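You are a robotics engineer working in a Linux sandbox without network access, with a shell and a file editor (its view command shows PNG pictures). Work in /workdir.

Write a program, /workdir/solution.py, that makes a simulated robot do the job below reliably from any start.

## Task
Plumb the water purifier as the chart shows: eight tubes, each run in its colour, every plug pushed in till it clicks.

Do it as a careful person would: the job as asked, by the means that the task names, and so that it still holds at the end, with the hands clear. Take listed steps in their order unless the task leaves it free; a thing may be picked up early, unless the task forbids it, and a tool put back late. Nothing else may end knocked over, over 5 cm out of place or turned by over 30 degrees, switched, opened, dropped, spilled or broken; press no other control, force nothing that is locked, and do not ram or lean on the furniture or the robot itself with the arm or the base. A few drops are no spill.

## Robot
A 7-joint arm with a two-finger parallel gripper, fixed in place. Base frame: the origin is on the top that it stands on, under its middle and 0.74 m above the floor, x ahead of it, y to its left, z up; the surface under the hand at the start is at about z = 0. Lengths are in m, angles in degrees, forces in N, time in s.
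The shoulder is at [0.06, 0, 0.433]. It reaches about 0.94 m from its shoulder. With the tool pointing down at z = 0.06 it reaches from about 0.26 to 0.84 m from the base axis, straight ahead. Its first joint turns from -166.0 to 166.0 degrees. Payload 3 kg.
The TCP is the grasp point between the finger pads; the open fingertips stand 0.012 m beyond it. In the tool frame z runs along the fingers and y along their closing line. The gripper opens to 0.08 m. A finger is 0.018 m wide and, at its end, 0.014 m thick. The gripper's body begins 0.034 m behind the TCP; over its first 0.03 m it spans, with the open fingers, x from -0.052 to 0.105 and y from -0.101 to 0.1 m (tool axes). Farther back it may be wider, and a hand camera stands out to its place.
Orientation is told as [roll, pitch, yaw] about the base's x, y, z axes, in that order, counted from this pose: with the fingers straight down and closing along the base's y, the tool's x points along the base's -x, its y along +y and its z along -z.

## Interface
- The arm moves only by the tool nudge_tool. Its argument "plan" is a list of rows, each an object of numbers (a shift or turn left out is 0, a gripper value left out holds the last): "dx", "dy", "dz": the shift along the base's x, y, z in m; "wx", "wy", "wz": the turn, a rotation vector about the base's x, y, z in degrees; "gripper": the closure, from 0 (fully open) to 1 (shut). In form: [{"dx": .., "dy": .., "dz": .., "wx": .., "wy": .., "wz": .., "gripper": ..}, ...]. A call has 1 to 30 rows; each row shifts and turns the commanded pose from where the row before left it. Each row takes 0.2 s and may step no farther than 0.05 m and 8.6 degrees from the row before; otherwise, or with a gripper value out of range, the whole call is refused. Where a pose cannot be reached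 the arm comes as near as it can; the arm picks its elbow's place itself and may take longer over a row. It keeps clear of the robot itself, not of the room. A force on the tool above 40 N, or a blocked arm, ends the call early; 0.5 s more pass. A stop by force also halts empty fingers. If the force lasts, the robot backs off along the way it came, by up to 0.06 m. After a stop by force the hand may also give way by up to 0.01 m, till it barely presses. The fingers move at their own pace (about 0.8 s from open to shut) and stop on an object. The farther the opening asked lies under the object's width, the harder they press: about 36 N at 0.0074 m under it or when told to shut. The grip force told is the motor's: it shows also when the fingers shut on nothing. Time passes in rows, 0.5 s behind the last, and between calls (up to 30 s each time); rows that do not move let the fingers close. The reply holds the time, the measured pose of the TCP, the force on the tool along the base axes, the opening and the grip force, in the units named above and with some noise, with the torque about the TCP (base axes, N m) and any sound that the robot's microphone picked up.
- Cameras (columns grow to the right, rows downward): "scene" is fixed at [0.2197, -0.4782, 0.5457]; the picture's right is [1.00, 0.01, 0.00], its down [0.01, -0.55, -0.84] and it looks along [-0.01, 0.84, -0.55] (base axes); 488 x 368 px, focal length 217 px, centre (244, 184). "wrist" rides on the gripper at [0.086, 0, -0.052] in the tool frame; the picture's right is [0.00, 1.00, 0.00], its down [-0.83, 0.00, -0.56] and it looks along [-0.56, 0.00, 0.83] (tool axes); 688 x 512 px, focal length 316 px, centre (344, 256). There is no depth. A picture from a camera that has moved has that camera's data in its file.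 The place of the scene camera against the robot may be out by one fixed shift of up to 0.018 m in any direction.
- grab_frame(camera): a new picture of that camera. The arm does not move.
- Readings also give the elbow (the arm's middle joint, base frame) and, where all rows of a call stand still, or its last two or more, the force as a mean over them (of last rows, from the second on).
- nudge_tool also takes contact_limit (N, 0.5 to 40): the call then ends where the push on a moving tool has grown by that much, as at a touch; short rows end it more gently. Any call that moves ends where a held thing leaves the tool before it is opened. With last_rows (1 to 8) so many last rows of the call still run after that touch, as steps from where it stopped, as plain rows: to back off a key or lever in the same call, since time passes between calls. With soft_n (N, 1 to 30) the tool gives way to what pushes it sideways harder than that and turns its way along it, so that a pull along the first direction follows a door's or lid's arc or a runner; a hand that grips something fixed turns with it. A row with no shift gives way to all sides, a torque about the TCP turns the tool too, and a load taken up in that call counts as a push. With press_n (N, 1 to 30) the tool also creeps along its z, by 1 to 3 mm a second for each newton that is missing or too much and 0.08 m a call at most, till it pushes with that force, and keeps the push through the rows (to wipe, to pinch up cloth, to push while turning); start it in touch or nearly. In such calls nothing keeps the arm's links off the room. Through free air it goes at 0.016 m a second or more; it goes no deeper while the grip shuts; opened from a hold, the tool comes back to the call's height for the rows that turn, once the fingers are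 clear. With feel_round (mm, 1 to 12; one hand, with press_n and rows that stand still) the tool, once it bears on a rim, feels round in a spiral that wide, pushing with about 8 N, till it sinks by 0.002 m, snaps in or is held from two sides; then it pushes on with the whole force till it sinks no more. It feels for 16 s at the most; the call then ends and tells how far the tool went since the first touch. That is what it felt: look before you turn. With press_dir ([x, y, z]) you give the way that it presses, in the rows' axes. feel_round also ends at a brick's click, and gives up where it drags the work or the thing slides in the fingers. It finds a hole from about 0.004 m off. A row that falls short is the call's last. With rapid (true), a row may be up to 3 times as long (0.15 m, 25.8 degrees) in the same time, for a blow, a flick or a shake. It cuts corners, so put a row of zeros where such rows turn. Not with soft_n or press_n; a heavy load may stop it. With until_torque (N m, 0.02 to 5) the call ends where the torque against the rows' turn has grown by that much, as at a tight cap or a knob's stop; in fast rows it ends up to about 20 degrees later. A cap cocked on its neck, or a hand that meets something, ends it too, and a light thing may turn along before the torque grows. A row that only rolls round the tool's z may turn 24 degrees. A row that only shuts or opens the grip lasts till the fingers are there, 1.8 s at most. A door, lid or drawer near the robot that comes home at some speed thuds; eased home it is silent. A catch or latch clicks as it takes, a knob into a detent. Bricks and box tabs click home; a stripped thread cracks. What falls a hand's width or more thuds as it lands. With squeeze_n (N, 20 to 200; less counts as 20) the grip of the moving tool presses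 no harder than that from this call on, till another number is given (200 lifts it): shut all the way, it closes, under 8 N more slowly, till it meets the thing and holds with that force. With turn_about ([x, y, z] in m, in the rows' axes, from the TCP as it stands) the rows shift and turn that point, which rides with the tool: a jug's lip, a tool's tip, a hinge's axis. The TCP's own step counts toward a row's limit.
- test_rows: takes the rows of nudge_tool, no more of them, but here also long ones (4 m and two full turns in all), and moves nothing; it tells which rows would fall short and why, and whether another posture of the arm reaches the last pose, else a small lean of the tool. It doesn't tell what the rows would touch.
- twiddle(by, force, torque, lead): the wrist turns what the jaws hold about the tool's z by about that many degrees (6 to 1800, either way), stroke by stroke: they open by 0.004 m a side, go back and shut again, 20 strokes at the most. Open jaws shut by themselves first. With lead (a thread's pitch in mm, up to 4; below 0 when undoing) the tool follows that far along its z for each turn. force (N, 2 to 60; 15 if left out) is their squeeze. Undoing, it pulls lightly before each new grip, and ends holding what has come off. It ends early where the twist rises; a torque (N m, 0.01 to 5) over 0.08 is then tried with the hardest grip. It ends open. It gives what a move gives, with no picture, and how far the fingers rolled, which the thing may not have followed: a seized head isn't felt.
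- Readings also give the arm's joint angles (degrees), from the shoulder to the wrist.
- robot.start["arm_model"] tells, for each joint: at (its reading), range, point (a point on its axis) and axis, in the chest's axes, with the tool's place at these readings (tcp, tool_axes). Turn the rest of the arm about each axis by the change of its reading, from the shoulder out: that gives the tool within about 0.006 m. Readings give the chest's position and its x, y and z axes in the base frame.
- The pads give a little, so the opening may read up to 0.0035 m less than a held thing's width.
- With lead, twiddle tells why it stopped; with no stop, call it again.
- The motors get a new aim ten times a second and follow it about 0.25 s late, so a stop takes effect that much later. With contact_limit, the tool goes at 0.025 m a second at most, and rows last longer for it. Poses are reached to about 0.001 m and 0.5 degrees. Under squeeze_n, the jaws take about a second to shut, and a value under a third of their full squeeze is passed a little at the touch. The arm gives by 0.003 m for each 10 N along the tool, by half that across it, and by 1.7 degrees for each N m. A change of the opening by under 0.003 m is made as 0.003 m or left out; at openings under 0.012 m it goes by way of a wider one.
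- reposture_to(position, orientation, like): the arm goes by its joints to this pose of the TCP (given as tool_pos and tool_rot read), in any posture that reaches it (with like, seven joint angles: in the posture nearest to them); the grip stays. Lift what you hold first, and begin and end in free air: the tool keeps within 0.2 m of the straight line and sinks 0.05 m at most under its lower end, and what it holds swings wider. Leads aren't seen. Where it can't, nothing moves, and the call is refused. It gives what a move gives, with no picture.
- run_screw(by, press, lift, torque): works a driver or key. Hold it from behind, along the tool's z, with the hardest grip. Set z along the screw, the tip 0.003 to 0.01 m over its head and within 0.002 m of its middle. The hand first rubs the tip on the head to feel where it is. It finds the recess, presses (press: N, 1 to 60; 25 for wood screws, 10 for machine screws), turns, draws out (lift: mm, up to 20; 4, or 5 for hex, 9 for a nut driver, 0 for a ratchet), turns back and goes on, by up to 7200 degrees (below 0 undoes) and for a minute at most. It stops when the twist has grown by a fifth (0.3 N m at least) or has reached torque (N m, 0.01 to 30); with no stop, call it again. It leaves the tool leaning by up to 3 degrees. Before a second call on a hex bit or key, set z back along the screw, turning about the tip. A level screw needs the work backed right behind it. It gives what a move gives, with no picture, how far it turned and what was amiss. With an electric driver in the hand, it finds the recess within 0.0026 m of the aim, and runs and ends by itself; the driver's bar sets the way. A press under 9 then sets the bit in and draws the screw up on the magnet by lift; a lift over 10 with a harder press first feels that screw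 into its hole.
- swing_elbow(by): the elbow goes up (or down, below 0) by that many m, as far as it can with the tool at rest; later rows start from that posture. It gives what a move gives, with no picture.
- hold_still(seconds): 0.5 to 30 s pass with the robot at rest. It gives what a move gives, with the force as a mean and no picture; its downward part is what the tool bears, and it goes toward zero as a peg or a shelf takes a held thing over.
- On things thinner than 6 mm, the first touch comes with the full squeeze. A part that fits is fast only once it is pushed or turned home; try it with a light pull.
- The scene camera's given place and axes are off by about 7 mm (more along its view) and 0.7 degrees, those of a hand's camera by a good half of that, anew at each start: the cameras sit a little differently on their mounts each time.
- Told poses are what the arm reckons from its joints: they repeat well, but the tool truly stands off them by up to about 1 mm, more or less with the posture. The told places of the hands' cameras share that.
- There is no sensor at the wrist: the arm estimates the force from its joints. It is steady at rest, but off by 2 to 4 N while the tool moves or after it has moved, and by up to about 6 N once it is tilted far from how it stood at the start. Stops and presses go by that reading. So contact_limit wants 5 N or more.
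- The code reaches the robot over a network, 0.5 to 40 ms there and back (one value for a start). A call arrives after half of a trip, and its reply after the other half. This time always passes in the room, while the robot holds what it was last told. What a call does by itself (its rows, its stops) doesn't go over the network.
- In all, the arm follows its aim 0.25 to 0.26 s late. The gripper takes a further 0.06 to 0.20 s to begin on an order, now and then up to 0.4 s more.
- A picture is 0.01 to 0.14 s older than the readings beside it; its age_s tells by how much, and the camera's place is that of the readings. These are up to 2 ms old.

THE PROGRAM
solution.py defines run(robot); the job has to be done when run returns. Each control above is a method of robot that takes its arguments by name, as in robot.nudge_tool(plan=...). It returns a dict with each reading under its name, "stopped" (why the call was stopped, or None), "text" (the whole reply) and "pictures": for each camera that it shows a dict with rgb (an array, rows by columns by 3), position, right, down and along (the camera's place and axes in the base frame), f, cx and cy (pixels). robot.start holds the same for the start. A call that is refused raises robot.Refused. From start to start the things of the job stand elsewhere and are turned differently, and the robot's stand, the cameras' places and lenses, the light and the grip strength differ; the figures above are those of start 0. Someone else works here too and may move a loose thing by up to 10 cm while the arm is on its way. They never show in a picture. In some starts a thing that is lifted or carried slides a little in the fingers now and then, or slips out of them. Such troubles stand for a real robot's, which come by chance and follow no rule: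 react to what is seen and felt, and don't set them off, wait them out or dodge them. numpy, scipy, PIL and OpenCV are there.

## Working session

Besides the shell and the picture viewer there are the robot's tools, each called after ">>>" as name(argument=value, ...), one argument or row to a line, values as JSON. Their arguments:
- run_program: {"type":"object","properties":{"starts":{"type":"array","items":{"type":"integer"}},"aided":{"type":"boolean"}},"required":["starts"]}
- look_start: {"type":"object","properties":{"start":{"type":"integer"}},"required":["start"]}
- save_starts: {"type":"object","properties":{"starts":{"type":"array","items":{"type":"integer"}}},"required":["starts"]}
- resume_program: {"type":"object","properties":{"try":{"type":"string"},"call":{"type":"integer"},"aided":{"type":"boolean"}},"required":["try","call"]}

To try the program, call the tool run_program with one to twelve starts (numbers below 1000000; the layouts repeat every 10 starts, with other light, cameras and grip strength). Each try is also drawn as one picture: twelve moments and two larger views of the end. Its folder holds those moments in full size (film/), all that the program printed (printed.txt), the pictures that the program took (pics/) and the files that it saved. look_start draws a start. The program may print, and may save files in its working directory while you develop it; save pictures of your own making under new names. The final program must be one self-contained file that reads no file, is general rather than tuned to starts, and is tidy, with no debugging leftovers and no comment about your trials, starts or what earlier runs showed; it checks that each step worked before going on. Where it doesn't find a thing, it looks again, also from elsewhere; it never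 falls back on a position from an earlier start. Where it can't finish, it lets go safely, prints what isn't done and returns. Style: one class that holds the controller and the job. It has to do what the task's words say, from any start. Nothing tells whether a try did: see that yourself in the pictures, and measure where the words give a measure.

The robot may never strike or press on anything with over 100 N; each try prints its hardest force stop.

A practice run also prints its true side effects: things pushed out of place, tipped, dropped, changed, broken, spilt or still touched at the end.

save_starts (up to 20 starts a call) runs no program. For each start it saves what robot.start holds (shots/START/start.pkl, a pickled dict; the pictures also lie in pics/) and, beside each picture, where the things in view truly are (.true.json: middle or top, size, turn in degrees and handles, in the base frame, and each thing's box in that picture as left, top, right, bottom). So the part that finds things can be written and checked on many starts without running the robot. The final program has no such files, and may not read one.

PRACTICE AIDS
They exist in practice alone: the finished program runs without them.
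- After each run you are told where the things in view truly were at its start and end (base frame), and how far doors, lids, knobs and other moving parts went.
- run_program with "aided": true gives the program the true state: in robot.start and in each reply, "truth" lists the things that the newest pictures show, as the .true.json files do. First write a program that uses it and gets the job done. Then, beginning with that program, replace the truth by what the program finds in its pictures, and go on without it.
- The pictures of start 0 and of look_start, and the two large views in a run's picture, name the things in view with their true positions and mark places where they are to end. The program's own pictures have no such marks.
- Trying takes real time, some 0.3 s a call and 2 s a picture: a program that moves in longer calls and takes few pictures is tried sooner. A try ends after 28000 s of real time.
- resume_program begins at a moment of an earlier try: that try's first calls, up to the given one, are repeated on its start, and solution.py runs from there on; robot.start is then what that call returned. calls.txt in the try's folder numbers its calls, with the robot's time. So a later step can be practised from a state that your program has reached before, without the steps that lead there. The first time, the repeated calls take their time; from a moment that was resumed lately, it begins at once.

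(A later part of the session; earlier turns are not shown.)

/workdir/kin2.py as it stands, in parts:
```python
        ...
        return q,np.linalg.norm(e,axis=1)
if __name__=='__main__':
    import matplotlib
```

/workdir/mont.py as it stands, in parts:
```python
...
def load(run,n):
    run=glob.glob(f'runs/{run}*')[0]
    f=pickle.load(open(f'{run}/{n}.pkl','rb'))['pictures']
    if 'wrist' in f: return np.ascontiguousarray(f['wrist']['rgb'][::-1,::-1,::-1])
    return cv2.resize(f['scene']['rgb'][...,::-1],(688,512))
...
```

```bash
mkdir -p /workdir/src && cd /workdir/src && cat > a_head.py <<'E'
"""Plumb the water purifier: run eight tubes between its sixteen push-in ports.

Once the purifier is found, all places are in its frame: the origin is on the table
under the middle of the port face, x goes into the face, y to the left and z up.
"""
from itertools import combinations, product
from types import SimpleNamespace

import cv2
import numpy as np
from scipy.ndimage import map_coordinates
from scipy.optimize import least_squares
from scipy.spatial.transform import Rotation

PORTS = ["SEDIMENT IN", "SEDIMENT OUT", "FEED OUT", "PUMP IN", "PUMP OUT", "CARBON IN",
         "CARBON OUT", "DRAIN IN", "MEMBRANE IN", "PURE", "WASTE", "LAMP IN", "LAMP OUT",
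         "METER IN", "METER OUT", "TAP IN"]
CHART = [("red", 2, 0), ("yellow", 1, 5), ("yellow", 6, 3), ("yellow", 4, 8),
         ("black", 10, 7), ("blue", 9, 13), ("blue", 14, 11), ("blue", 12, 15)]
PITCH, PORT_HEIGHT, RING = 0.048, 0.040, 0.0116

X, Y, Z = np.eye(3)
DOWN = np.diag([-1.0, 1.0, -1.0])
POLE = np.array([-0.16, 0.15])


# ---------------------------------------------------------------- geometry

def unit(v):
    return v / np.maximum(np.linalg.norm(v, axis=-1, keepdims=True), 1e-12)


def turn(axis, degrees):
    return Rotation.from_rotvec(np.radians(degrees) * axis).as_matrix()


def aim(yaw, tilt):
    """Tool axes with the hand facing along yaw and the fingers tilted forward by tilt."""
    return turn(Z, yaw) @ turn(Y, -tilt) @ DOWN


def rotation_between(start, end):
    """Rotation vector, in degrees, that takes one set of axes to another."""
    return np.degrees(Rotation.from_matrix(end @ start.T).as_rotvec())


def bearing(v):
    return np.degrees(np.arctan2(v[..., 1], v[..., 0]))


def wrapped(degrees):
    return (degrees + 180) % 360 - 180


def port_place(index):
    return np.multiply.outer((7.5 - np.asarray(index)) * PITCH, Y) + PORT_HEIGHT * Z


# ---------------------------------------------------------------- pictures

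def project(view, points):
    seen = (points - view.origin) @ view.axes
    return seen[..., :2] / np.maximum(seen[..., 2:], 1e-3) * view.focal + view.centre


def rays(view, pixels):
    flat = (pixels - view.centre) / view.focal
    return np.concatenate([flat, np.ones_like(flat[..., :1])], -1) @ view.axes.T


def at_height(view, pixels, z):
    ray = rays(view, pixels)
    return view.origin + ray * (z - view.origin[2]) / np.minimum(ray[..., 2:], -1e-3)


def sample(view, image, points, outside=np.nan):
    """Values of a one-channel image at the places where the points are seen."""
    pixels = project(view, points)
    return map_coordinates(image, [pixels[..., 1], pixels[..., 0]], order=1, cval=outside)


def ring_likeness(view, centres, along):
    """Correlation with a port's ring pattern at each centre, on a face running along `along`."""
    radii = np.array([0.001, 0.0025, 0.0062, 0.0089, 0.0102, 0.0132, 0.0145])
    shade = np.repeat([0.1, 0.1, 0.9, 0.4, 0.4, 1.0, 1.0], 12)
    angles = np.arange(12) * np.pi / 6
    spokes = np.outer(np.cos(angles), along) + np.outer(np.sin(angles), Z)
    seen = sample(view, view.grey, centres[:, None] + (radii[:, None, None] * spokes).reshape(-1, 3))
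    return np.nan_to_num(unit(seen - seen.mean(1, keepdims=True)) @ unit(shade - shade.mean()))


def find_row(view):
    """The best row of ports in a view: (ports seen, a port's place, bearing into the face)."""
    dark = cv2.GaussianBlur(view.grey, (0, 0), 3.0) - cv2.GaussianBlur(view.grey, (0, 0), 1.0)
    rows, cols = np.nonzero((dark == cv2.dilate(dark, np.ones((5, 5)))) & (dark > 6))
    spots = at_height(view, np.c_[cols, rows].astype(float), PORT_HEIGHT)
    spots = spots[np.linalg.norm(spots - view.origin, axis=1) < 0.7]
    if len(spots) < 4:
        return 0, None, None
    likeness = np.max([ring_likeness(view, spots, turn(Z, a) @ Y) for a in range(-90, 90, 15)], 0)
    spots = spots[likeness > 0.6]
    best = 0, None, None
    for a, b in combinations(spots, 2):
        if abs(np.linalg.norm(b - a) / PITCH - 1) > 0.12:
            continue
        origin, step = a, b - a
        for reach in (2, 5, 16):
            index = np.round((spots - origin) @ step / (step @ step))
            near = np.linalg.norm(spots - origin - np.outer(index, step), axis=1) < 0.006
            near &= np.abs(index) <= reach
            if len(set(index[near])) < 3:
                break
            step, origin = np.polyfit(index[near], spots[near], 1)
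        else:
            if near.sum() > best[0]:
                inward = np.cross(step, Z)
                inward *= np.sign(inward @ (origin - view.origin))
                middle = origin + step * np.round(np.median(index[near]))
                best = near.sum(), middle, float(bearing(inward))
    return best


def ring_edges(view, centre, reach=0.002):
    """Spokes of a ring on the face, and how far outside its radius the rim is seen on each."""
    angles = np.arange(48) * np.pi / 24
    spokes = np.outer(np.cos(angles), Y) + np.outer(np.sin(angles), Z)
    offsets = np.linspace(-reach, reach, 33)
    seen = sample(view, view.grey, centre + (RING + offsets)[:, None] * spokes[:, None])
    rise = np.gradient(cv2.GaussianBlur(np.log(seen + 10), (0, 0), sigmaX=2, sigmaY=1e-3), axis=1)
    peak, good = subsample_peak(rise)
    good &= np.nan_to_num(seen[:, -4:].mean(1)) > 1.25 * np.nan_to_num(seen[:, :4].mean(1))
    return spokes[good], np.interp(peak[good], np.arange(33), offsets)


def subsample_peak(profiles):
    """Place of each row's highest value, between samples, and whether it is a true peak."""
    good = np.isfinite(profiles).all(1)
    profiles = np.nan_to_num(profiles)
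    top = profiles.argmax(1)
    good &= (top > 0) & (top < profiles.shape[1] - 1)
    top = np.clip(top, 1, profiles.shape[1] - 2)
    left, mid, right = (profiles[np.arange(len(top)), top + k] for k in (-1, 0, 1))
    return top + 0.5 * (left - right) / np.minimum(left - 2 * mid + right, -1e-9), good


def robust_fit(design, values, scale):
    """Linear fit that disregards outliers: the solution and its residuals."""
    weights = np.ones(len(values))
    for width in (4, 2, 1, 1, 1, 1):
        solution = np.linalg.lstsq(design * weights[:, None], values * weights, rcond=None)[0]
        residuals = values - design @ solution
        weights = 1 / (1 + (residuals / (scale * width)) ** 2)
    return solution, residuals


def find_ring(view, expected, reach):
    """Middle of the open port within reach of the expected place on the face, or None."""
    steps = np.arange(-reach, reach + 1e-6, 0.001)
    trials = expected + np.array([(0, y, z) for y, z in product(steps, steps)])
    likeness = ring_likeness(view, trials, Y)
    if likeness.max() < 0.7:
        return None
    centre = trials[likeness.argmax()]
    for _ in range(2):
        spokes, offsets = ring_edges(view, centre)
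        if len(spokes) < 36:
            return None
        shift, residuals = robust_fit(np.c_[spokes[:, 1:], np.ones(len(spokes))], offsets, 0.0003)
        centre = centre + [0, shift[0], shift[1]]
    return centre if (np.abs(residuals) < 0.0005).sum() >= 34 else None

E
cat > c_arm.py <<'E'

class Plumber:
    """Holds the robot's controls and does the job."""

    def __init__(self, robot):
        self.robot = robot
        self.last = robot.start
        self.origin, self.axes = np.zeros(3), np.eye(3)
        self.mount = np.zeros(6)
        self.side = 1
        self.random = np.random.default_rng(0)
        model = robot.start["arm_model"]
        chest, chest_axes = np.array(robot.start["chest position"]), np.array(robot.start["chest axes"])
        self.arm = SimpleNamespace(
            at=np.array(model["at"]), limits=np.array(model["range"]).T,
            points=np.array(model["point"]) @ chest_axes + chest,
            axes=unit(np.array(model["axis"]) @ chest_axes),
            tcp=np.array(model["tcp"]) @ chest_axes + chest,
            tool=(np.array(model["tool_axes"]) @ chest_axes).T)
        self.setup()

    # ------------------------------------------------------------ readings

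    @property
    def place(self):
        return (np.array(self.last["tool_pos"]) - self.origin) @ self.axes

    @property
    def tool(self):
        return self.axes.T @ Rotation.from_euler("xyz", self.last["tool_rot"], degrees=True).as_matrix() @ DOWN

    @property
    def joints(self):
        return np.array(self.last["joint angles"], float)

    @property
    def force(self):
        return np.array(self.last["force"]) @ self.axes

    # ------------------------------------------------------------ kinematics

    def forward(self, joints):
        """Tool place and axes, and each joint's point and axis, for rows of angles (base frame)."""
        arm, count = self.arm, len(joints)
        angles = np.radians(joints - arm.at)[..., None, None]
        spin, shift = np.tile(np.eye(3), (count, 1, 1)), np.zeros((count, 3))
        points, axes = np.zeros((2, count, 7, 3))
        for i in range(7):
            points[:, i], axes[:, i] = spin @ arm.points[i] + shift, spin @ arm.axes[i]
            cross = np.cross(np.eye(3), arm.axes[i])
            spin = spin @ (np.eye(3) + np.sin(angles[:, i]) * cross + (1 - np.cos(angles[:, i])) * (cross @ cross))
            shift = points[:, i] - spin @ arm.points[i]
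        return spin @ arm.tcp + shift, spin @ arm.tool, points, axes

    def solve(self, place, tool, seeds, rounds):
        """Postures that reach a pose from the seeds, and how awkward each one is."""
        place, tool = self.origin + self.axes @ place, self.axes @ tool
        joints = np.array(seeds)
        for _ in range(rounds):
            tcp, held, points, axes = self.forward(joints)
            twist = Rotation.from_matrix(tool @ held.transpose(0, 2, 1), assume_valid=True).as_rotvec()
            error = np.c_[place - tcp, 0.3 * twist]
            jacobian = np.concatenate([np.cross(axes, tcp[:, None] - points), 0.3 * axes], 2)
            normal = jacobian.transpose(0, 2, 1) @ jacobian + 1e-4 * np.eye(6)
            step = np.degrees(jacobian @ np.linalg.solve(normal, error[..., None]))[..., 0]
            step *= np.minimum(1, 20 / np.maximum(np.abs(step).max(1, keepdims=True), 1e-9))
            joints = np.clip(joints + step, *self.arm.limits)
        missed = np.linalg.norm(error, axis=1) > 0.001
        return joints, np.where(missed, np.inf, self.awkwardness(joints, points))

    def awkwardness(self, joints, points):
        """Low with the joints off their limits and the elbow out to one side, clear of the pole."""
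        low, high = self.arm.limits
        margin = np.minimum(joints - low, high - joints)
        shoulder, elbow, wrist = points[:, 1], points[:, 3], points[:, 4]
        line = unit(wrist - shoulder)
        left = unit(np.cross(Z, line))
        swivel = np.degrees(np.arctan2(((elbow - shoulder) * left).sum(1),
                                       ((elbow - shoulder) * np.cross(line, left)).sum(1)))
        pole = np.min([np.linalg.norm(p[:, :2] - POLE, axis=1)
                       for p in (elbow, points[:, 2], (elbow + shoulder) / 2)], 0)
        return (4 * (np.maximum(0, 1 - margin / 20) ** 3).sum(1)
                + 4 * np.maximum(0, 1 - joints[:, 1] / 20) ** 2
                + 4 * np.maximum(0, (0.18 - pole) / 0.07) ** 3
                + 0.5 * ((swivel - 45 * self.side) / 45) ** 2)

    def best_posture(self, place, tool):
        """The least awkward of all postures for a pose, and its awkwardness."""
        seeds = self.random.uniform(*self.arm.limits, (150, 7))
        seeds[:, 1] = 0.7 * np.abs(seeds[:, 1])
        joints, cost = self.solve(place, tool, seeds, 40)
        return self.next_posture(place, tool, joints[cost.argmin()])

    def next_posture(self, place, tool, before):
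        """A good posture for a pose that follows on from the posture before."""
        _, _, points, axes = self.forward(before[None])
        jacobian = np.c_[np.cross(axes[0], points[0]), axes[0]]
        slack = np.linalg.svd(jacobian.T)[2][-1]
        seeds = before + np.outer(np.linspace(-30, 30, 13), slack)
        joints, cost = self.solve(place, tool, seeds, 10)
        best = (cost + 2e-5 * ((joints - before) ** 2).sum(1)).argmin()
        return joints[best], cost[best]
E
cd /workdir && cat > t_rows.py <<'E'
import sys,pickle,glob,numpy as np
exec(open('src/a_head.py').read())
def mkview(p):
    return SimpleNamespace(origin=np.array(p['position']),axes=np.c_[p['right'],p['down'],p['along']],focal=p['f'],centre=np.array([p['cx'],p['cy']])-.5,rgb=p['rgb'],grey=cv2.cvtColor(p['rgb'],cv2.COLOR_RGB2GRAY).astype(np.float32))
for i in range(10):
    for f in [f'shots/{i}/start.pkl']+sorted(glob.glob(f'runs/014_start{i}/o*.pkl'))[::2]:
        v=mkview(pickle.load(open(f,'rb'))['pictures']['wrist'])
        n,p,y=find_row(v)
        print(i,n,None if p is None else (np.round(p,3),round(y,1),round(p@turn(Z,y)@X,3),round(p@turn(Z,y)@Y,3)))
E
python3 t_rows.py; python3 -c "import scipy;print(scipy.__version__)"
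```

```text
0 11 (array([0.656, 0.098, 0.04 ]), -45.0, np.float64(0.395), np.float64(0.533))
0 12 (array([0.619, 0.067, 0.04 ]), -45.9, np.float64(0.383), np.float64(0.491))
0 7 (array([0.652, 0.097, 0.04 ]), -44.7, np.float64(0.395), np.float64(0.527))
1 16 (array([0.398, 0.332, 0.04 ]), -0.2, np.float64(0.397), np.float64(0.334))
1 15 (array([0.396, 0.235, 0.04 ]), -0.2, np.float64(0.395), np.float64(0.237))
1 18 (array([0.395, 0.139, 0.04 ]), -0.3, np.float64(0.395), np.float64(0.141))
2 20 (array([ 0.685, -0.09 ,  0.04 ]), -44.9, np.float64(0.549), np.float64(0.42))
2 16 (array([0.513, 0.032, 0.04 ]), -45.1, np.float64(0.339), np.float64(0.386))
2 16 (array([0.512, 0.032, 0.04 ]), -45.1, np.float64(0.339), np.float64(0.386))
3 12 (array([ 0.553, -0.018,  0.04 ]), -44.7, np.float64(0.406), np.float64(0.377))
3 11 (array([0.593, 0.019, 0.04 ]), -44.7, np.float64(0.408), np.float64(0.431))
3 11 (array([0.593, 0.018, 0.04 ]), -44.8, np.float64(0.409), np.float64(0.431))
4 9 (array([0.626, 0.051, 0.04 ]), -45.2, np.float64(0.405), np.float64(0.481))
4 7 (array([0.664, 0.092, 0.04 ]), -47.3, np.float64(0.383), np.float64(0.55))
4 6 (array([0.301, 0.064, 0.04 ]), 5.2, np.float64(0.306), np.float64(0.037))
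5 9 (array([ 0.572, -0.018,  0.04 ]), 44.9, np.float64(0.392), np.float64(-0.417))
5 10 (array([ 0.571, -0.02 ,  0.04 ]), 46.2, np.float64(0.381), np.float64(-0.426))
5 20 (array([0.504, 0.055, 0.04 ]), 45.1, np.float64(0.395), np.float64(-0.318))
6 14 (array([ 0.626, -0.277,  0.04 ]), -45.2, np.float64(0.638), np.float64(0.249))
6 11 (array([ 0.416, -0.147,  0.04 ]), -45.2, np.float64(0.397), np.float64(0.192))
6 15 (array([ 0.52 , -0.051,  0.04 ]), -45.6, np.float64(0.4), np.float64(0.336))
7 10 (array([0.623, 0.058, 0.04 ]), -45.4, np.float64(0.396), np.float64(0.485))
7 8 (array([0.622, 0.058, 0.04 ]), -45.0, np.float64(0.399), np.float64(0.481))
7 9 (array([0.656, 0.091, 0.04 ]), -45.6, np.float64(0.394), np.float64(0.533))
8 12 (array([0.629, 0.139, 0.04 ]), -45.5, np.float64(0.341), np.float64(0.546))
8 8 (array([0.555, 0.07 , 0.04 ]), -45.1, np.float64(0.342), np.float64(0.442))
8 10 (array([0.554, 0.069, 0.04 ]), -44.9, np.float64(0.343), np.float64(0.44))
9 13 (array([0.564, 0.084, 0.04 ]), -1.1, np.float64(0.562), np.float64(0.095))
9 15 (array([0.396, 0.135, 0.04 ]), -0.1, np.float64(0.395), np.float64(0.135))
9 15 (array([0.395, 0.138, 0.04 ]), -0.1, np.float64(0.395), np.float64(0.138))
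1.16.1
```

```bash
cd /workdir && python3 - <<'E'
s=open('src/a_head.py').read()
a=s.index('def find_row'); b=s.index('def ring_edges')
s=s[:a]+'''def find_row(view):
    """The best row of ports in a view: (its score, a port's place, the bearing into the face)."""
    dark = cv2.GaussianBlur(view.grey, (0, 0), 3.0) - cv2.GaussianBlur(view.grey, (0, 0), 1.0)
    rows, cols = np.nonzero((dark == cv2.dilate(dark, np.ones((5, 5)))) & (dark > 6))
    spots = at_height(view, np.c_[cols, rows].astype(float), PORT_HEIGHT)
    spots = spots[np.linalg.norm(spots - view.origin, axis=1) < 0.7]
    best = 0, None, None
    if len(spots) < 3:
        return best
    likeness = np.max([ring_likeness(view, spots, turn(Z, a) @ Y) for a in range(-90, 90, 15)], 0)
    spots = spots[likeness > 0.7]
    for a, b in combinations(spots, 2):
        if abs(np.linalg.norm(b - a) / PITCH - 1) > 0.1:
            continue
        origin, step = a, b - a
        for reach in (2, 5, 16):
            index = np.round((spots - origin) @ step / (step @ step))
            near = np.linalg.norm(spots - origin - np.outer(index, step), axis=1) < 0.005
            near &= np.abs(index) <= reach
            if len(set(index[near])) < 3:
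                break
            step, origin = np.polyfit(index[near], spots[near], 1)
        else:
            score = np.maximum(0, ring_likeness(view, spots[near], unit(step)) - 0.7).sum()
            if score > best[0]:
                inward = np.cross(step, Z)
                inward *= np.sign(inward @ (origin - view.origin))
                best = score, origin + step * np.round(np.median(index[near])), float(bearing(inward))
    return best


'''+s[b:]
open('src/a_head.py','w').write(s)
E
sed -i 's/print(i,n,None.*/print(i,round(n,2),None if p is None else (round(y,1),float(round(p@turn(Z,y)@X,3)),float(round(p@turn(Z,y)@Y,3))),end=" | ")/' t_rows.py; python3 t_rows.py
```

```text
0 2.51 (-45.0, 0.395, 0.533) | 0 1.5 (-44.9, 0.393, 0.483) | 0 1.5 (-44.7, 0.395, 0.527) | 1 3.34 (-0.2, 0.397, 0.334) | 1 2.57 (-0.3, 0.395, 0.285) | 1 2.66 (-0.2, 0.395, 0.284) | 2 0.7 (-45.1, 0.338, 0.583) | 2 2.14 (-45.1, 0.339, 0.482) | 2 2.22 (-45.1, 0.339, 0.482) | 3 2.6 (-44.7, 0.405, 0.426) | 3 1.7 (-44.9, 0.408, 0.48) | 3 1.7 (-44.9, 0.408, 0.48) | 4 2.28 (-45.2, 0.405, 0.481) | 4 1.43 (-45.6, 0.401, 0.536) | 4 1.39 (-45.6, 0.401, 0.535) | 5 2.17 (44.9, 0.392, -0.417) | 5 1.4 (45.0, 0.392, -0.461) | 5 3.27 (45.0, 0.396, -0.411) | 6 0.27 (-45.1, 0.398, 0.335) | 6 2.27 (-45.2, 0.397, 0.192) | 6 2.22 (-45.5, 0.401, 0.386) | 7 2.09 (-45.4, 0.396, 0.485) | 7 1.54 (-45.0, 0.399, 0.481) | 7 1.56 (-45.4, 0.395, 0.484) | 8 2.84 (-45.5, 0.341, 0.546) | 8 1.58 (-45.1, 0.342, 0.442) | 8 1.6 (-45.1, 0.341, 0.442) | 9 2.05 (-0.1, 0.399, 0.236) | 9 2.84 (0.0, 0.396, 0.185) | 9 2.4 (-0.1, 0.395, 0.281) | 
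```

```bash
cd /workdir && cat > t_kin.py <<'E'
import sys,pickle,glob,numpy as np,time
np.set_printoptions(precision=2,suppress=True,linewidth=200)
exec(open('src/a_head.py').read()+open('src/c_arm.py').read().replace('self.setup()',''))
def mkview(p):
    return SimpleNamespace(origin=np.array(p['position']),axes=np.c_[p['right'],p['down'],p['along']],focal=p['f'],centre=np.array([p['cx'],p['cy']])-.5,rgb=p['rgb'],grey=cv2.cvtColor(p['rgb'],cv2.COLOR_RGB2GRAY).astype(np.float32))
if __name__=='__main__':
  for i in range(10):
    o=[]
    for f in [f'shots/{i}/start.pkl']+sorted(glob.glob(f'runs/014_start{i}/o*.pkl'))[::2]:
        v=mkview(pickle.load(open(f,'rb'))['pictures']['wrist'])
        n,p,y=find_row(v); A=turn(Z,y)
        v.origin=(v.origin-p*[1,1,0])@A; v.axes=A.T@v.axes
        st=np.arange(-.008,.0081,.001); g=np.array([(0,a,b) for a in st for b in st])
        ys=[(p@A)[1]+k*PITCH for k in range(-15,16) if ring_likeness(v,g+[0,k*PITCH,.04],Y).max()>0.78]
        o.append((float(round(min(ys),3)),float(round(max(ys),3))))
    print(i,round(y),round((p@A)[0],3),o)
E
python3 t_kin.py
```

```text
0 -45 0.395 [(0.293, 0.773), (0.387, 0.627), (0.383, 0.623)]
1 0 0.395 [(-0.05, 0.67), (-0.003, 0.573), (-0.004, 0.572)]
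2 -45 0.339 [(0.247, 0.727), (0.146, 0.818), (0.146, 0.818)]
3 -45 0.408 [(0.186, 0.666), (0.288, 0.672), (0.288, 0.672)]
4 -46 0.401 [(0.289, 0.769), (0.44, 0.68), (0.439, 0.679)]
5 45 0.396 [(-0.753, -0.273), (-0.605, -0.365), (-0.747, -0.075)]
6 -46 0.401 [(0.095, 0.383), (-0.048, 0.432), (0.098, 0.626)]
7 -45 0.395 [(0.341, 0.773), (0.385, 0.673), (0.388, 0.676)]
8 -45 0.341 [(0.258, 0.834), (0.346, 0.634), (0.346, 0.634)]
9 0 0.395 [(-0.052, 0.476), (-0.007, 0.473), (-0.007, 0.473)]
```

```bash
cd /workdir && cat > t_kin2.py <<'E'
from t_kin import *
L={0:(-45,.40,.413),1:(0,.40,.31),2:(-45,.345,.47),5:(45,.40,-.393),6:(-45,.40,.27),9:(0,.40,.11)}
def mk(i):
    P=Plumber(SimpleNamespace(start=pickle.load(open(f'shots/{i}/start.pkl','rb'))))
    y,d,c=L[i]; P.axes=turn(Z,y); P.origin=P.axes@[d,c,0]; return P
if __name__=='__main__':
  for i in L:
    P=mk(i)
    for side in (1,-1):
        P.side=side
        for name,x,z,t in (('ins',-.024,.048,25),('pick6',-.06,.0155,25),('pick15',-.15,.0155,25),('carry',-.08,.12,10),('surv',-.11,.2,-20)):
            q=None; cs=[]
            for k in (8,6,4,2,0,2,4,6,8,10,12,14,15):
                p=port_place(k)*[1,1,0]+[x,0,z]
                q,c=P.best_posture(p,aim(0,t)) if q is None or not np.isfinite(c) else P.next_posture(p,aim(0,t),q)
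                cs.append(c)
            print(i,side,name.ljust(6),np.array(cs[4:]))
E
time python3 t_kin2.py
```

```text
Traceback (most recent call last):
  File "/workdir/t_kin2.py", line 15, in <module>
    q,c=P.best_posture(p,aim(0,t)) if q is None or not np.isfinite(c) else P.next_posture(p,aim(0,t),q)
        ~~~~~~~~~~~~~~^^^^^^^^^^^^
  File "<string>", line 262, in best_posture
  File "<string>", line 232, in solve
  File "scipy/spatial/transform/_rotation.pyx", line 1014, in scipy.spatial.transform._rotation.Rotation.from_matrix
TypeError: from_matrix() got an unexpected keyword argument 'assume_valid'

real	0m0.483s
user	0m0.617s
sys	0m0.056s
```

```bash
cd /workdir && sed -i 's/, assume_valid=True//' src/c_arm.py && time python3 t_kin2.py
```

```text
0 1 ins    [0.52 0.   0.   0.   0.   0.   0.01 0.2  0.3 ]
0 1 pick6  [0.86 0.   0.   0.   0.   0.   0.13 1.73 2.73]
0 1 pick15 [0.09 0.   0.   0.   0.   0.01 0.27  inf  inf]
0 1 carry  [0.   0.   0.   0.   0.   0.   0.05 0.32 0.34]
0 1 surv   [0.   0.   0.   0.   0.   0.   0.04 0.4  0.54]
0 -1 ins    [1.01 0.54 0.9  1.23 1.44 3.35  inf 0.15 0.28]
0 -1 pick6  [0.58 0.71 1.07 1.35 1.3  5.35  inf 1.8  2.69]
0 -1 pick15 [0.53 0.97 1.2  1.37 1.21  inf 0.18  inf  inf]
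0 -1 carry  [0.   0.04 0.18 0.32 0.5  0.83 2.35 6.63 7.81]
0 -1 surv   [0.   0.   0.   0.   0.   0.   0.09 0.46 0.81]
1 1 ins    [0.   0.   0.01 0.03 0.02 0.   0.18 0.61 0.31]
1 1 pick6  [0.   0.   0.02 0.03 0.54 0.36 1.81  inf 2.58]
1 1 pick15 [0.   0.05 0.07 0.12 1.5   inf 2.55  inf  inf]
1 1 carry  [0.   0.05 0.11 0.15 0.16 0.13 0.28 0.53 0.45]
1 1 surv   [0.   0.03 0.11 0.16 0.2  0.36 1.79 2.82 1.35]
1 -1 ins    [0.42 0.83 1.14 1.37 2.01  inf 0.25 0.62 0.44]
1 -1 pick6  [0.59 0.99 1.28 1.42 2.99  inf 1.99  inf 2.89]
1 -1 pick15 [0.91 1.15 1.33 1.4  2.94  inf 2.13  inf  inf]
1 -1 carry  [0.03 0.17 0.32 0.48 0.74 1.85 7.53  inf 0.33]
1 -1 surv   [0.   0.   0.   0.   0.   0.08 0.69 1.09 0.9 ]
2 1 ins    [ inf 0.   0.   0.   0.   0.   0.01 0.25 1.07]
2 1 pick6  [ inf 0.01 0.   0.01 0.   0.   0.02 1.07 4.06]
2 1 pick15 [  inf  0.    0.    0.    0.    0.    0.    1.72 19.26]
2 1 carry  [ inf 0.   0.   0.   0.   0.   0.08 0.77 1.05]
2 1 surv   [ inf 0.   0.   0.   0.   0.   0.14 1.61 2.64]
2 -1 ins    [ inf 0.44 0.88 1.14 1.35 1.59  inf 0.75 3.25]
2 -1 pick6  [ inf 0.63 1.01 1.26 1.39 2.11  inf 0.9  4.36]
2 -1 pick15 [ inf 0.93 1.16 1.31 1.33 1.65  inf 0.9  3.93]
2 -1 carry  [ inf 0.05 0.23 0.38 0.53 0.76 2.31  inf 1.08]
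2 -1 surv   [ inf 0.   0.   0.   0.   0.   0.27 1.85 2.94]
5 1 ins    [1.45 0.02 0.   0.   0.   0.   0.   0.   0.04]
5 1 pick6  [5.76 0.68 0.   0.   0.   0.   0.   0.   0.09]
5 1 pick15 [ inf 2.67 0.02 0.   0.   0.   0.   0.   0.01]
5 1 carry  [0.3  0.28 0.03 0.   0.   0.   0.   0.   0.  ]
5 1 surv   [5.82 1.42 0.23 0.   0.   0.   0.   0.   0.  ]
5 -1 ins    [0.28 0.11 0.   0.   0.   0.   0.   0.   0.04]
5 -1 pick6  [3.03 1.   0.04 0.   0.   0.   0.   0.   0.08]
5 -1 pick15 [ inf 3.31 0.64 0.38 0.05 0.2  0.25 0.19 0.06]
5 -1 carry  [0.41 0.2  0.07 0.   0.   0.   0.   0.   0.  ]
5 -1 surv   [0.55 0.28 0.   0.   0.   0.   0.   0.   0.  ]
6 1 ins    [0.   0.   0.   0.   0.   0.06 0.3  0.04 0.  ]
6 1 pick6  [0.   0.   0.   0.   0.01 0.58 2.77 1.59 0.19]
6 1 pick15 [0.   0.   0.   0.   0.03 1.67  inf 2.87 0.37]
6 1 carry  [0.   0.   0.   0.   0.   0.16 0.39 0.29 0.16]
6 1 surv   [0.   0.   0.   0.   0.   0.18 0.53 0.36 0.16]
6 -1 ins    [2.25 3.44 3.13 1.72 0.47 0.14 0.27 0.14 0.06]
6 -1 pick6  [0.9  1.21 1.41 2.21  inf 1.13 2.65 1.74 1.16]
6 -1 pick15 [1.09 1.3  1.36 2.36  inf 1.22  inf 3.51 0.97]
6 -1 carry  [0.69 1.03 0.83 1.04 1.74  inf 0.63 0.51 0.4 ]
6 -1 surv   [0.   0.   0.   0.   0.   0.26 0.78  inf 1.65]
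9 1 ins    [0.02 0.02 0.03 0.   0.22 0.59 0.03 0.   0.  ]
9 1 pick6  [0.09 0.05 0.8  0.44 2.    inf 0.5  0.   0.  ]
9 1 pick15 [2.59 0.02 0.11 0.42 3.8   inf 1.33 0.01 0.  ]
9 1 carry  [0.12 0.15 0.15 0.12 0.29 0.53 0.38 0.04 0.  ]
9 1 surv   [0.11 0.16 0.18 0.43 1.96 2.66 0.86 0.05 0.  ]
9 -1 ins    [4.41 3.7  1.75 0.41 0.26 0.62 0.13 0.   0.  ]
9 -1 pick6  [8.48 6.8  3.62 1.32 2.19 4.11 0.98 0.02 0.  ]
9 -1 pick15 [ inf 0.55 0.23 0.12 2.81  inf 1.77 0.53 0.42]
9 -1 carry  [ inf 0.5  0.77 2.14 8.03  inf 0.24 0.11 0.01]
9 -1 surv   [0.   0.   0.   0.11 0.75 1.08 0.47 0.01 0.  ]
real	0m9.478s
user	0m9.604s
sys	0m0.052s
```

```bash
cd /workdir/src && python3 - <<'E'
s=open('a_head.py').read()
s=s.replace('''POLE = np.array([-0.16, 0.15])
''','''POLE = np.array([-0.16, 0.15])
STAND = np.array([[-0.20, -0.16, 0.05], [0.17, 0.20, 0.11]])
CAMERA = np.array([0.086, 0.0, -0.052])
SIGHT = np.array([-0.56, 0.0, 0.83])
OPEN = 0.08


class Trouble(Exception):
    """A step did not work out."""
''')
s=s.replace('''# ---------------------------------------------------------------- pictures
''','''def grid(xs, ys, zs):
    return np.array(list(product(xs, ys, zs)), float)


def box_distance(points, low, high):
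    """Distance of points from an upright box, below zero inside it."""
    beyond = np.maximum(np.subtract(low, points), np.subtract(points, high))
    return np.linalg.norm(np.maximum(beyond, 0), axis=-1) + np.minimum(beyond.max(-1), 0)


def finger_points(opening):
    """Points on the outline of both fingers, in the tool frame."""
    sides = opening / 2 + np.array([0.0, 0.007, 0.014])
    return grid([-0.009, 0, 0.009], np.r_[sides, -sides], [0.012, -0.004, -0.02])


def body_points():
    """Points on the outline of the gripper's body, its bracket and its camera, in the tool frame."""
    across = np.linspace(-0.101, 0.101, 21)
    return np.vstack([grid([-0.021, 0, 0.021], across, [-0.034]),
                      grid([-0.03, 0.03], across[::4], [-0.065, -0.11]),
                      grid([-0.052], [-0.03, 0, 0.03], [-0.057, -0.11]),
                      grid([-0.05, 0.05], [-0.05, 0.05], [-0.15, -0.25]),
                      grid([0.076, 0.104], [-0.014, 0.014], [-0.044, -0.062]),
                      grid([0.089], [-0.014, 0.014], [-0.034])])


# ---------------------------------------------------------------- pictures
''')
open('a_head.py','w').write(s)
s=open('c_arm.py').read()
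s=s.replace("        self.setup()\n","        self.plugged = set()\n")
s=s.replace("+ 4 * np.maximum(0, 1 - joints[:, 1] / 20) ** 2\n","+ 4 * np.maximum(0, 1 - joints[:, 1] / 20) ** 2\n                + 4 * np.maximum(0, (60 - joints[:, 3]) / 30) ** 2\n")
s+='''
    # ------------------------------------------------------------ moving

    def clearance(self, points):
        """How far each point is from the purifier, its chart, its plugs and the robot's stand."""
        x, y, z = np.moveaxis(points, -1, 0)
        gaps = [box_distance(points, [0, -0.39, -1], [1, 0.39, 0.175]),
                box_distance(points, [-0.008, -0.42, -1], [1, 0.42, 0.005]),
                np.maximum(0.9 * (0.045 + 0.43 * np.maximum(z - 0.13, 0) - x), z - 0.47),
                box_distance(points @ self.axes.T + self.origin, *STAND)]
        for _, port_y, port_z in map(port_place, self.plugged):
            gaps.append(np.sqrt(np.minimum(x + 0.026, 0) ** 2 + (y - port_y) ** 2 + (z - port_z) ** 2) - 0.0075)
        return np.min(gaps, 0)

    def hand_clearance(self, place, tool, opening):
        return self.clearance(place + np.vstack([finger_points(opening), body_points()]) @ tool.T).min()

    def nudge(self, shift=(0, 0, 0), spin=(0, 0, 0), opening=None, step=0.04, rest=0, **options):
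        """Shift and turn the tool in a straight line, in rows no longer than step."""
        count = int(max(1, np.ceil(np.linalg.norm(shift) / step), np.ceil(np.linalg.norm(spin) / 8)))
        values = np.r_[self.axes @ shift, self.axes @ spin] / count
        row = dict(zip(("dx", "dy", "dz", "wx", "wy", "wz"), values.tolist()))
        if opening is not None:
            row["gripper"] = 1 - opening / OPEN
        rows = [row] * count + [{"dx": 0.0}] * rest
        for first in range(0, len(rows), 30):
            self.last = self.robot.nudge_tool(plan=rows[first:first + 30], **options)
            if self.last["stopped"]:
                break
        return self.last["stopped"]

    def slide_to(self, place, tool=None, **options):
        spin = np.zeros(3) if tool is None else rotation_between(self.tool, tool)
        return self.nudge(place - self.place, spin, **options)

    def set_fingers(self, opening):
        self.nudge(opening=opening)

    def route(self, poses, start=None):
        """Poses with postures along straight lines through the poses; None if out of reach."""
        place, tool, joints = start or (self.place, self.tool, self.joints)
        steps = []
        for goal, goal_tool in poses:
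            spin = rotation_between(tool, goal_tool)
            count = int(max(1, np.ceil(np.linalg.norm(goal - place) / 0.07), np.ceil(np.linalg.norm(spin) / 12)))
            for k in range(1, count + 1):
                here, held = place + (goal - place) * k / count, turn(spin, k / count) @ tool
                joints, cost = self.next_posture(here, held, joints)
                if cost > 8:
                    return None
                steps.append((here, held, joints, k == count))
            place, tool = goal, goal_tool
        return steps

    def strays(self, joints, steps):
        """How far the tool leaves its straight line when the joints run evenly to the last step."""
        shares = np.linspace(0, 1, 7)[1:-1, None]
        between = self.forward(joints + (steps[-1][2] - joints) * shares)[0]
        start, end = self.forward(np.array([joints, steps[-1][2]]))[0]
        line = unit(end - start)
        return np.linalg.norm(np.cross(between - start, line) if line.any() else between - start, axis=1).max()

    def follow(self, steps, slack=0.015):
        """Go along a route, in as few joint moves as keep within slack of it."""
        while steps:
            count = next(k for k, step in enumerate(steps, 1) if step[3])
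            while count > 1 and self.strays(self.joints, steps[:count]) > slack:
                count -= 1
            place, tool, joints, _ = steps[count - 1]
            steps = steps[count:]
            if not self.reposture(place, tool, joints):
                self.slide_to(place, tool)
            if self.last["stopped"]:
                raise Trouble(f"a move was stopped ({self.last['stopped']})")
            if np.linalg.norm(self.place - place) > 0.01:
                raise Trouble("a move fell short")

    def reposture(self, place, tool, joints):
        angles = Rotation.from_matrix(self.axes @ tool @ DOWN).as_euler("xyz", degrees=True)
        try:
            self.last = self.robot.reposture_to(position=(self.origin + self.axes @ place).tolist(),
                                                orientation=angles.tolist(), like=joints.tolist())
        except self.robot.Refused:
            return False
        return True

    def go(self, *poses, slack=0.015):
        """Go through the poses; False, with nothing moved, if the way is out of reach."""
        steps = self.route(poses)
        if steps:
            self.follow(steps, slack)
        return bool(steps)

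    # ------------------------------------------------------------ finding the purifier

    def view_of(self, picture):
        view = SimpleNamespace(
            rgb=picture["rgb"], grey=cv2.cvtColor(picture["rgb"], cv2.COLOR_RGB2GRAY).astype(np.float32),
            focal=picture["f"], centre=np.array([picture["cx"], picture["cy"]]) - 0.5,
            told_origin=np.array(picture["position"], float),
            told_axes=Rotation.from_matrix(np.c_[picture["right"], picture["down"], picture["along"]]).as_matrix())
        return self.placed(view)

    def placed(self, view):
        """The view with its camera where the calibration says that it truly is."""
        view.origin = (view.told_origin + view.told_axes @ self.mount[3:] - self.origin) @ self.axes
        view.axes = self.axes.T @ view.told_axes @ Rotation.from_rotvec(self.mount[:3]).as_matrix()
        return view

    def look(self):
        return self.view_of(self.robot.grab_frame(camera="wrist")["pictures"]["wrist"])

    def spot_purifier(self):
        """Set the frame on some port of the row, looking round until the row is seen."""
        best = find_row(self.view_of(self.robot.start["pictures"]["wrist"]))
        azimuth = bearing(self.place)
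        self.slide_to(turn(Z, azimuth) @ [0.42, 0, max(self.place[2], 0.33)])
        for side, yaw in ((0, 0), (0, -45), (0, 45), (-35, 0), (35, 0), (-35, -45), (35, 45)):
            if best[0] > 1.2:
                break
            heading = np.clip(azimuth + side, -60, 60)
            self.slide_to(turn(Z, heading) @ [0.44, 0, 0.33], aim(heading + yaw, -5))
            best = max(best, find_row(self.look()), key=lambda row: row[0])
        if best[0] < 0.4:
            raise Trouble("the purifier was not found")
        self.origin, self.axes = best[1] * [1, 1, 0], turn(Z, best[2])

    def take_side(self):
        """Swing the elbow out to the side that suits the job best, in free air."""
        trials = [(np.array([-0.04, y, 0.04]), aim(0, 25)) for y in np.linspace(-0.3, 0.3, 5)]
        totals = {}
        for self.side in (1, -1):
            totals[self.side] = sum(min(self.best_posture(*pose)[1], 10) for pose in trials)
        self.side = 1 if totals[1] < totals[-1] + 6 else -1
        for x, z in ((-0.10, 0.33), (-0.06, 0.36), (-0.14, 0.3)):
            place, tool = np.array([x, 0, z]), aim(0, -10)
            joints, cost = self.best_posture(place, tool)
            if cost < 8 and self.reposture(place, tool, joints) and not self.last["stopped"]:
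                return
        raise Trouble("the arm found no way to its working posture")

    def calibrate(self):
        """Find all sixteen ports, and from them the purifier's frame and the camera's true mount."""
        sightings = []

        def study(index, yaw, tilt, distance, roll=0):
            tool = turn(X, roll) @ aim(yaw, tilt)
            place = port_place(index + 7.5) - tool @ (CAMERA + distance * SIGHT)
            over = np.array([min(place[0], self.place[0], -0.1), place[1], max(place[2], self.place[2], 0.14)])
            if self.hand_clearance(place, tool, OPEN) < 0.02 or not self.go((over, tool), (place, tool)):
                return
            view = self.look()
            for k in range(index - 7, index + 8):
                centre = find_ring(view, port_place(k + 7.5), 0.006 if len(sightings) > 25 else 0.012)
                if centre is not None:
                    sightings.append((view, k, project(view, centre)))
            self.adjust(sightings)

        def span():
            return min(k for _, k, _ in sightings), max(k for _, k, _ in sightings)

        study(0, 0, 0, 0.26)
        if len(sightings) < 3:
            raise Trouble("the ports were not found")
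        for distance, yaw in ((0.26, 15), (0.22, 30), (0.3, 0)):
            study(span()[0] + 2, -yaw, -5, distance)
            study(span()[1] - 2, yaw, -5, distance)
            if span()[1] - span()[0] == 15:
                break
        else:
            raise Trouble("the row of ports was not seen from end to end")
        first, last = span()
        middle = min(range(first + 3, last - 2), key=lambda k: abs(
            np.linalg.norm(self.origin + self.axes @ port_place(k + 7.5)) - 0.62))
        for yaw, tilt, distance, roll in ((0, -25, 0.28, 0), (35, 5, 0.22, 0), (-35, 5, 0.22, 0),
                                          (0, 25, 0.2, 15), (0, 25, 0.2, -15)):
            study(middle, yaw, tilt, distance, roll)
        self.origin = self.origin + self.axes @ (-(first + 7.5) * PITCH * Y)

    def adjust(self, sightings):
        """Fit the frame and the camera's mount to all sightings of ports so far."""
        origin, axes = self.origin, self.axes
        spread = np.r_[[0.007] * 3, [0.004] * 3, 0.001]
        views = {id(view): view for view, _, _ in sightings}.values()

        def misfit(values):
            self.mount, self.origin = values[:6], origin + values[6:9]
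            self.axes = turn(Z, np.degrees(values[9])) @ axes
            for view in views:
                self.placed(view)
            errors = [project(view, port_place(k + 7.5)) - pixel for view, k, pixel in sightings]
            return np.r_[np.ravel(errors), 0.5 * np.r_[self.mount, self.origin[2]] / spread]

        fit = least_squares(misfit, np.r_[self.mount, np.zeros(4)], loss="soft_l1", f_scale=0.5, x_scale=0.001)
        misfit(fit.x)

    def survey_views(self, spots):
        views = []
        for y in spots:
            for x, z, tilt in ((-0.11, 0.21, -22), (-0.09, 0.18, -25), (-0.11, 0.16, -10)):
                if self.go((np.array([x, y, z]), aim(0, tilt)), slack=0.03):
                    views.append(self.look())
                    break
        return views
'''
open('c_arm.py','w').write(s)
E
cat > z_dev1.py <<'E'

def run(robot):
    import pickle,time
    np.set_printoptions(precision=4,suppress=True,linewidth=200)
    P=Plumber(robot)
    rep=P.reposture
    def rp(*a):
        r=rep(*a)
        if not r: print('refused',a[0],a[2])
        return r
    P.reposture=rp
    adj=P.adjust; S=[]
    def ad(s):
        adj(s); S[:]=s
    P.adjust=ad
    P.spot_purifier(); P.take_side(); P.calibrate()
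    print(P.side,P.origin@P.axes,bearing(P.axes[:,0]).round(2),np.degrees(P.mount[:3]).round(2),(P.mount[3:]*1000).round(1),len(S),len({id(s[0]) for s in S}))
    V=P.survey_views(np.linspace(.36,-.36,5)*(1 if P.place[1]>0 else -1))
    pickle.dump((V,P.origin,P.axes,P.mount),open('survey.pkl','wb'))
    print(len(V),P.last['t'],time.process_time())
E
cd .. && cat src/a_head.py src/c_arm.py src/z_dev1.py > solution.py && cat > t_kin3.py <<'E'
from t_kin2 import *
for i in range(10):
    P=Plumber(SimpleNamespace(start=pickle.load(open(f'shots/{i}/start.pkl','rb'))))
    b=find_row(P.view_of(P.robot.start['pictures']['wrist']))
    q0,_=P.solve(turn(Z,bearing(P.place))@[.42,0,max(P.place[2],.33)],P.tool,[P.joints],20)
    P.origin,P.axes=b[1]*[1,1,0],turn(Z,b[2])
    q,c=P.best_posture(np.array([-.1,0,.33]),aim(0,-10))
    t,R,_,_=P.forward(q0+(q-q0)*np.linspace(0,1,21)[:,None])
    cl=[P.hand_clearance((a-P.origin)@P.axes,P.axes.T@r,.08) for a,r in zip(t,R)]
    print(i,q0[0].round(),q.round(),round(c,2),'clear',round(min(cl),3),'minz',t[:,2].min().round(3))
E
python3 t_kin3.py
```

```text
0 [ 42. -27.   3. 154.   2.  53.  43.] [ 87.  45. -83. 116.  54.  76.  26.] 0.0 clear 0.143 minz 0.249
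1 [ 54. -23.   1. 154.   1.  49.  55.] [-81.  18. 132. 147.  -6.  51.  58.] 0.9 clear 0.108 minz 0.231
2 [  8. -32.   3. 154.   2.  58.   9.] [ 90.  45. -80. 113.  55.  76.  34.] 0.0 clear 0.1 minz 0.268
3 [ 30. -29.   2. 154.   1.  55.  31.] [ 98.  43. -96. 133.  52.  73.  16.] 0.0 clear 0.123 minz 0.224
4 [ 53. -22.   2. 155.   1.  48.  54.] [ 92.  44. -89. 124.  54.  75.  20.] 0.0 clear 0.142 minz 0.225
5 [-55. -20.  -1. 156.  -0.  44. -55.] [ 86.  44. -98. 138.  40.  63. -85.] 0.0 clear 0.168 minz 0.194
6 [-13. -27.  -5. 158.  -3.  49. -16.] [ 105.   51. -108.  146.   54.   77.    5.] 0.01 clear 0.063 minz 0.191
7 [ 52. -20.   2. 156.   1.  44.  53.] [ 93.  43. -89. 125.  53.  74.  22.] 0.0 clear 0.139 minz 0.22
8 [ 50. -27.   3. 151.   2.  56.  52.] [ 95.  45. -85. 119.  56.  75.  30.] 0.0 clear 0.142 minz 0.248
9 [ 46. -22.   2. 157.   1.  45.  47.] [-107.   29.  147.  159.  -10.   54.   51.] 1.01 clear 0.082 minz 0.196
```

```bash
cd /workdir && cat > t_kin4.py <<'E'
from t_kin2 import *
P=mk(0)
for y,d,c in [(45,.4,-.27),(45,.345,-.27),(0,.4,-.31),(0,.345,-.11),(45,.345,-.46),(0,.345,.2)]:
    P.axes=turn(Z,y); P.origin=P.axes@[d,c,0]
    for side in (1,-1):
        P.side=side
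        for name,x,z,t in (('ins',-.024,.048,25),('pick6',-.06,.0155,22),('surv',-.11,.2,-20)):
            q=None; cs=[]
            for k in (8,6,4,2,0,2,4,6,8,10,12,14,15):
                p=port_place(k)*[1,1,0]+[x,0,z]
                q,cc=P.best_posture(p,aim(0,t)) if q is None or not np.isfinite(cc) else P.next_posture(p,aim(0,t),q)
                cs.append(cc)
            print(y,d,c,side,name.ljust(6),np.array(cs[4:]).round(1))
E
python3 t_kin4.py
```

```text
45 0.4 -0.27 1 ins    [10.9  2.6  0.1  0.   0.   0.   0.   0.   0. ]
45 0.4 -0.27 1 pick6  [15.2  3.8  0.4  0.   0.   0.   0.   0.   0. ]
45 0.4 -0.27 1 surv   [inf 2.5 2.1 1.2 1.  1.  0.9 0.7 0.4]
45 0.4 -0.27 -1 ins    [0.2 0.2 0.2 0.  0.  0.  0.  0.  0. ]
45 0.4 -0.27 -1 pick6  [0.4 0.7 0.7 0.  0.  0.  0.  0.  0. ]
45 0.4 -0.27 -1 surv   [0.2 0.5 0.4 0.  0.  0.  0.  0.  0. ]
45 0.345 -0.27 1 ins    [39.  20.5 22.1  0.3  0.1  0.   0.   0.   0. ]
45 0.345 -0.27 1 pick6  [1.1 inf 2.4 0.  0.  0.  0.  0.  0. ]
45 0.345 -0.27 1 surv   [3.3 inf 5.6 2.8 1.1 1.  0.9 0.8 0.5]
45 0.345 -0.27 -1 ins    [0.8 1.8 1.6 0.1 0.  0.  0.  0.  0. ]
45 0.345 -0.27 -1 pick6  [0.5 inf 2.6 0.1 0.  0.  0.  0.  0. ]
45 0.345 -0.27 -1 surv   [1.5 3.3 2.8 0.8 0.  0.  0.  0.  0. ]
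0 0.4 -0.31 1 ins    [0.6 0.3 0.  0.  0.  0.  0.  0.  0. ]
0 0.4 -0.31 1 pick6  [1.9 1.1 0.  0.  0.  0.  0.  0.  0. ]
0 0.4 -0.31 1 surv   [2.4 1.  0.3 0.  0.  0.  0.  0.  0. ]
0 0.4 -0.31 -1 ins    [0.4 0.5 0.  0.  0.  0.  0.  0.  0. ]
0 0.4 -0.31 -1 pick6  [1.6 1.3 0.1 0.  0.  0.  0.  0.  0. ]
0 0.4 -0.31 -1 surv   [1.  0.9 0.2 0.  0.  0.  0.  0.  0. ]
0 0.345 -0.11 1 ins    [0.4 0.6 inf 2.8 0.1 0.  0.  0.  0. ]
0 0.345 -0.11 1 pick6  [0.3 2.3 7.1 inf 0.1 0.  0.  0.  0. ]
0 0.345 -0.11 1 surv   [2.5 4.6 inf inf 2.4 0.3 0.  0.  0. ]
0 0.345 -0.11 -1 ins    [2.6 1.3 2.6 3.5 0.3 0.  0.  0.  0. ]
0 0.345 -0.11 -1 pick6  [4.3 2.4 6.2 inf 0.3 0.  0.  0.  0. ]
0 0.345 -0.11 -1 surv   [0.1 1.8 inf inf 2.1 0.2 0.  0.  0. ]
45 0.345 -0.46 1 ins    [1.1 0.  0.  0.  0.  0.  0.  0.4 inf]
45 0.345 -0.46 1 pick6  [2.5 0.  0.  0.  0.  0.  0.  0.6 inf]
45 0.345 -0.46 1 surv   [31.   3.9  0.1  0.   0.   0.   0.   0.   inf]
45 0.345 -0.46 -1 ins    [1.3 0.1 0.  0.  0.  0.  0.  0.2 inf]
45 0.345 -0.46 -1 pick6  [2.7 0.1 0.  0.  0.  0.  0.  0.4 inf]
45 0.345 -0.46 -1 surv   [2.8 0.8 0.  0.  0.  0.  0.  0.  inf]
0 0.345 0.2 1 ins    [inf 0.1 0.1 1.7 inf 2.3 3.7 0.6 0. ]
0 0.345 0.2 1 pick6  [inf 0.1 0.1 2.4 inf 3.5 inf 0.5 0. ]
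0 0.345 0.2 1 surv   [ 0.9  0.6  1.7  5.2 13.2  inf  inf  3.1  1.6]
0 0.345 0.2 -1 ins    [1.  1.3 1.4 3.1 inf 2.2 3.8 0.5 0.1]
0 0.345 0.2 -1 pick6  [1.  1.2 1.3 3.7 inf 2.8 inf 0.8 0.1]
0 0.345 0.2 -1 surv   [0.  0.  0.  0.  1.2 4.1 inf 2.8 1.3]
```

```bash
cd /workdir/src && python3 - <<'E'
s=open('c_arm.py').read()
a=s.index('    def take_side'); b=s.index('    def calibrate')
s=s[:a]+'''    def take_side(self):
        """Reach out in free air and swing the elbow to the side away from the row's near end."""
        self.side = -1 if bearing(self.axes[:, 0]) > 20 else 1
        ahead, aside, _ = self.origin @ self.axes
        place = np.array([-0.14, np.copysign(np.sqrt(0.64 ** 2 - (ahead - 0.14) ** 2), aside) - aside, 0.30])
        self.slide_to(place, aim(0, 0))
        if not self.go((place, aim(0, -5)), (place, aim(0, -10))):
            raise Trouble("the arm found no way to its working posture")

'''+s[b:]
a=s.index('    def best_posture'); b=s.index('    def next_posture')
open('../old/best.py','w').write(s[a:b])
s=s[:a]+s[b:]
s=s.replace('''        self.slide_to(turn(Z, azimuth) @ [0.42, 0, max(self.place[2], 0.33)])
''','')
s=s.replace('''            heading = np.clip(azimuth + side, -60, 60)
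''','''            self.slide_to(turn(Z, bearing(self.place)) @ [0.44, 0, max(self.place[2], 0.33)])
            heading = np.clip(azimuth + side, -60, 60)
''')
open('c_arm.py','w').write(s)
E
cd .. && cat src/a_head.py src/c_arm.py src/z_dev1.py > solution.py
```

```text
(no output)
```

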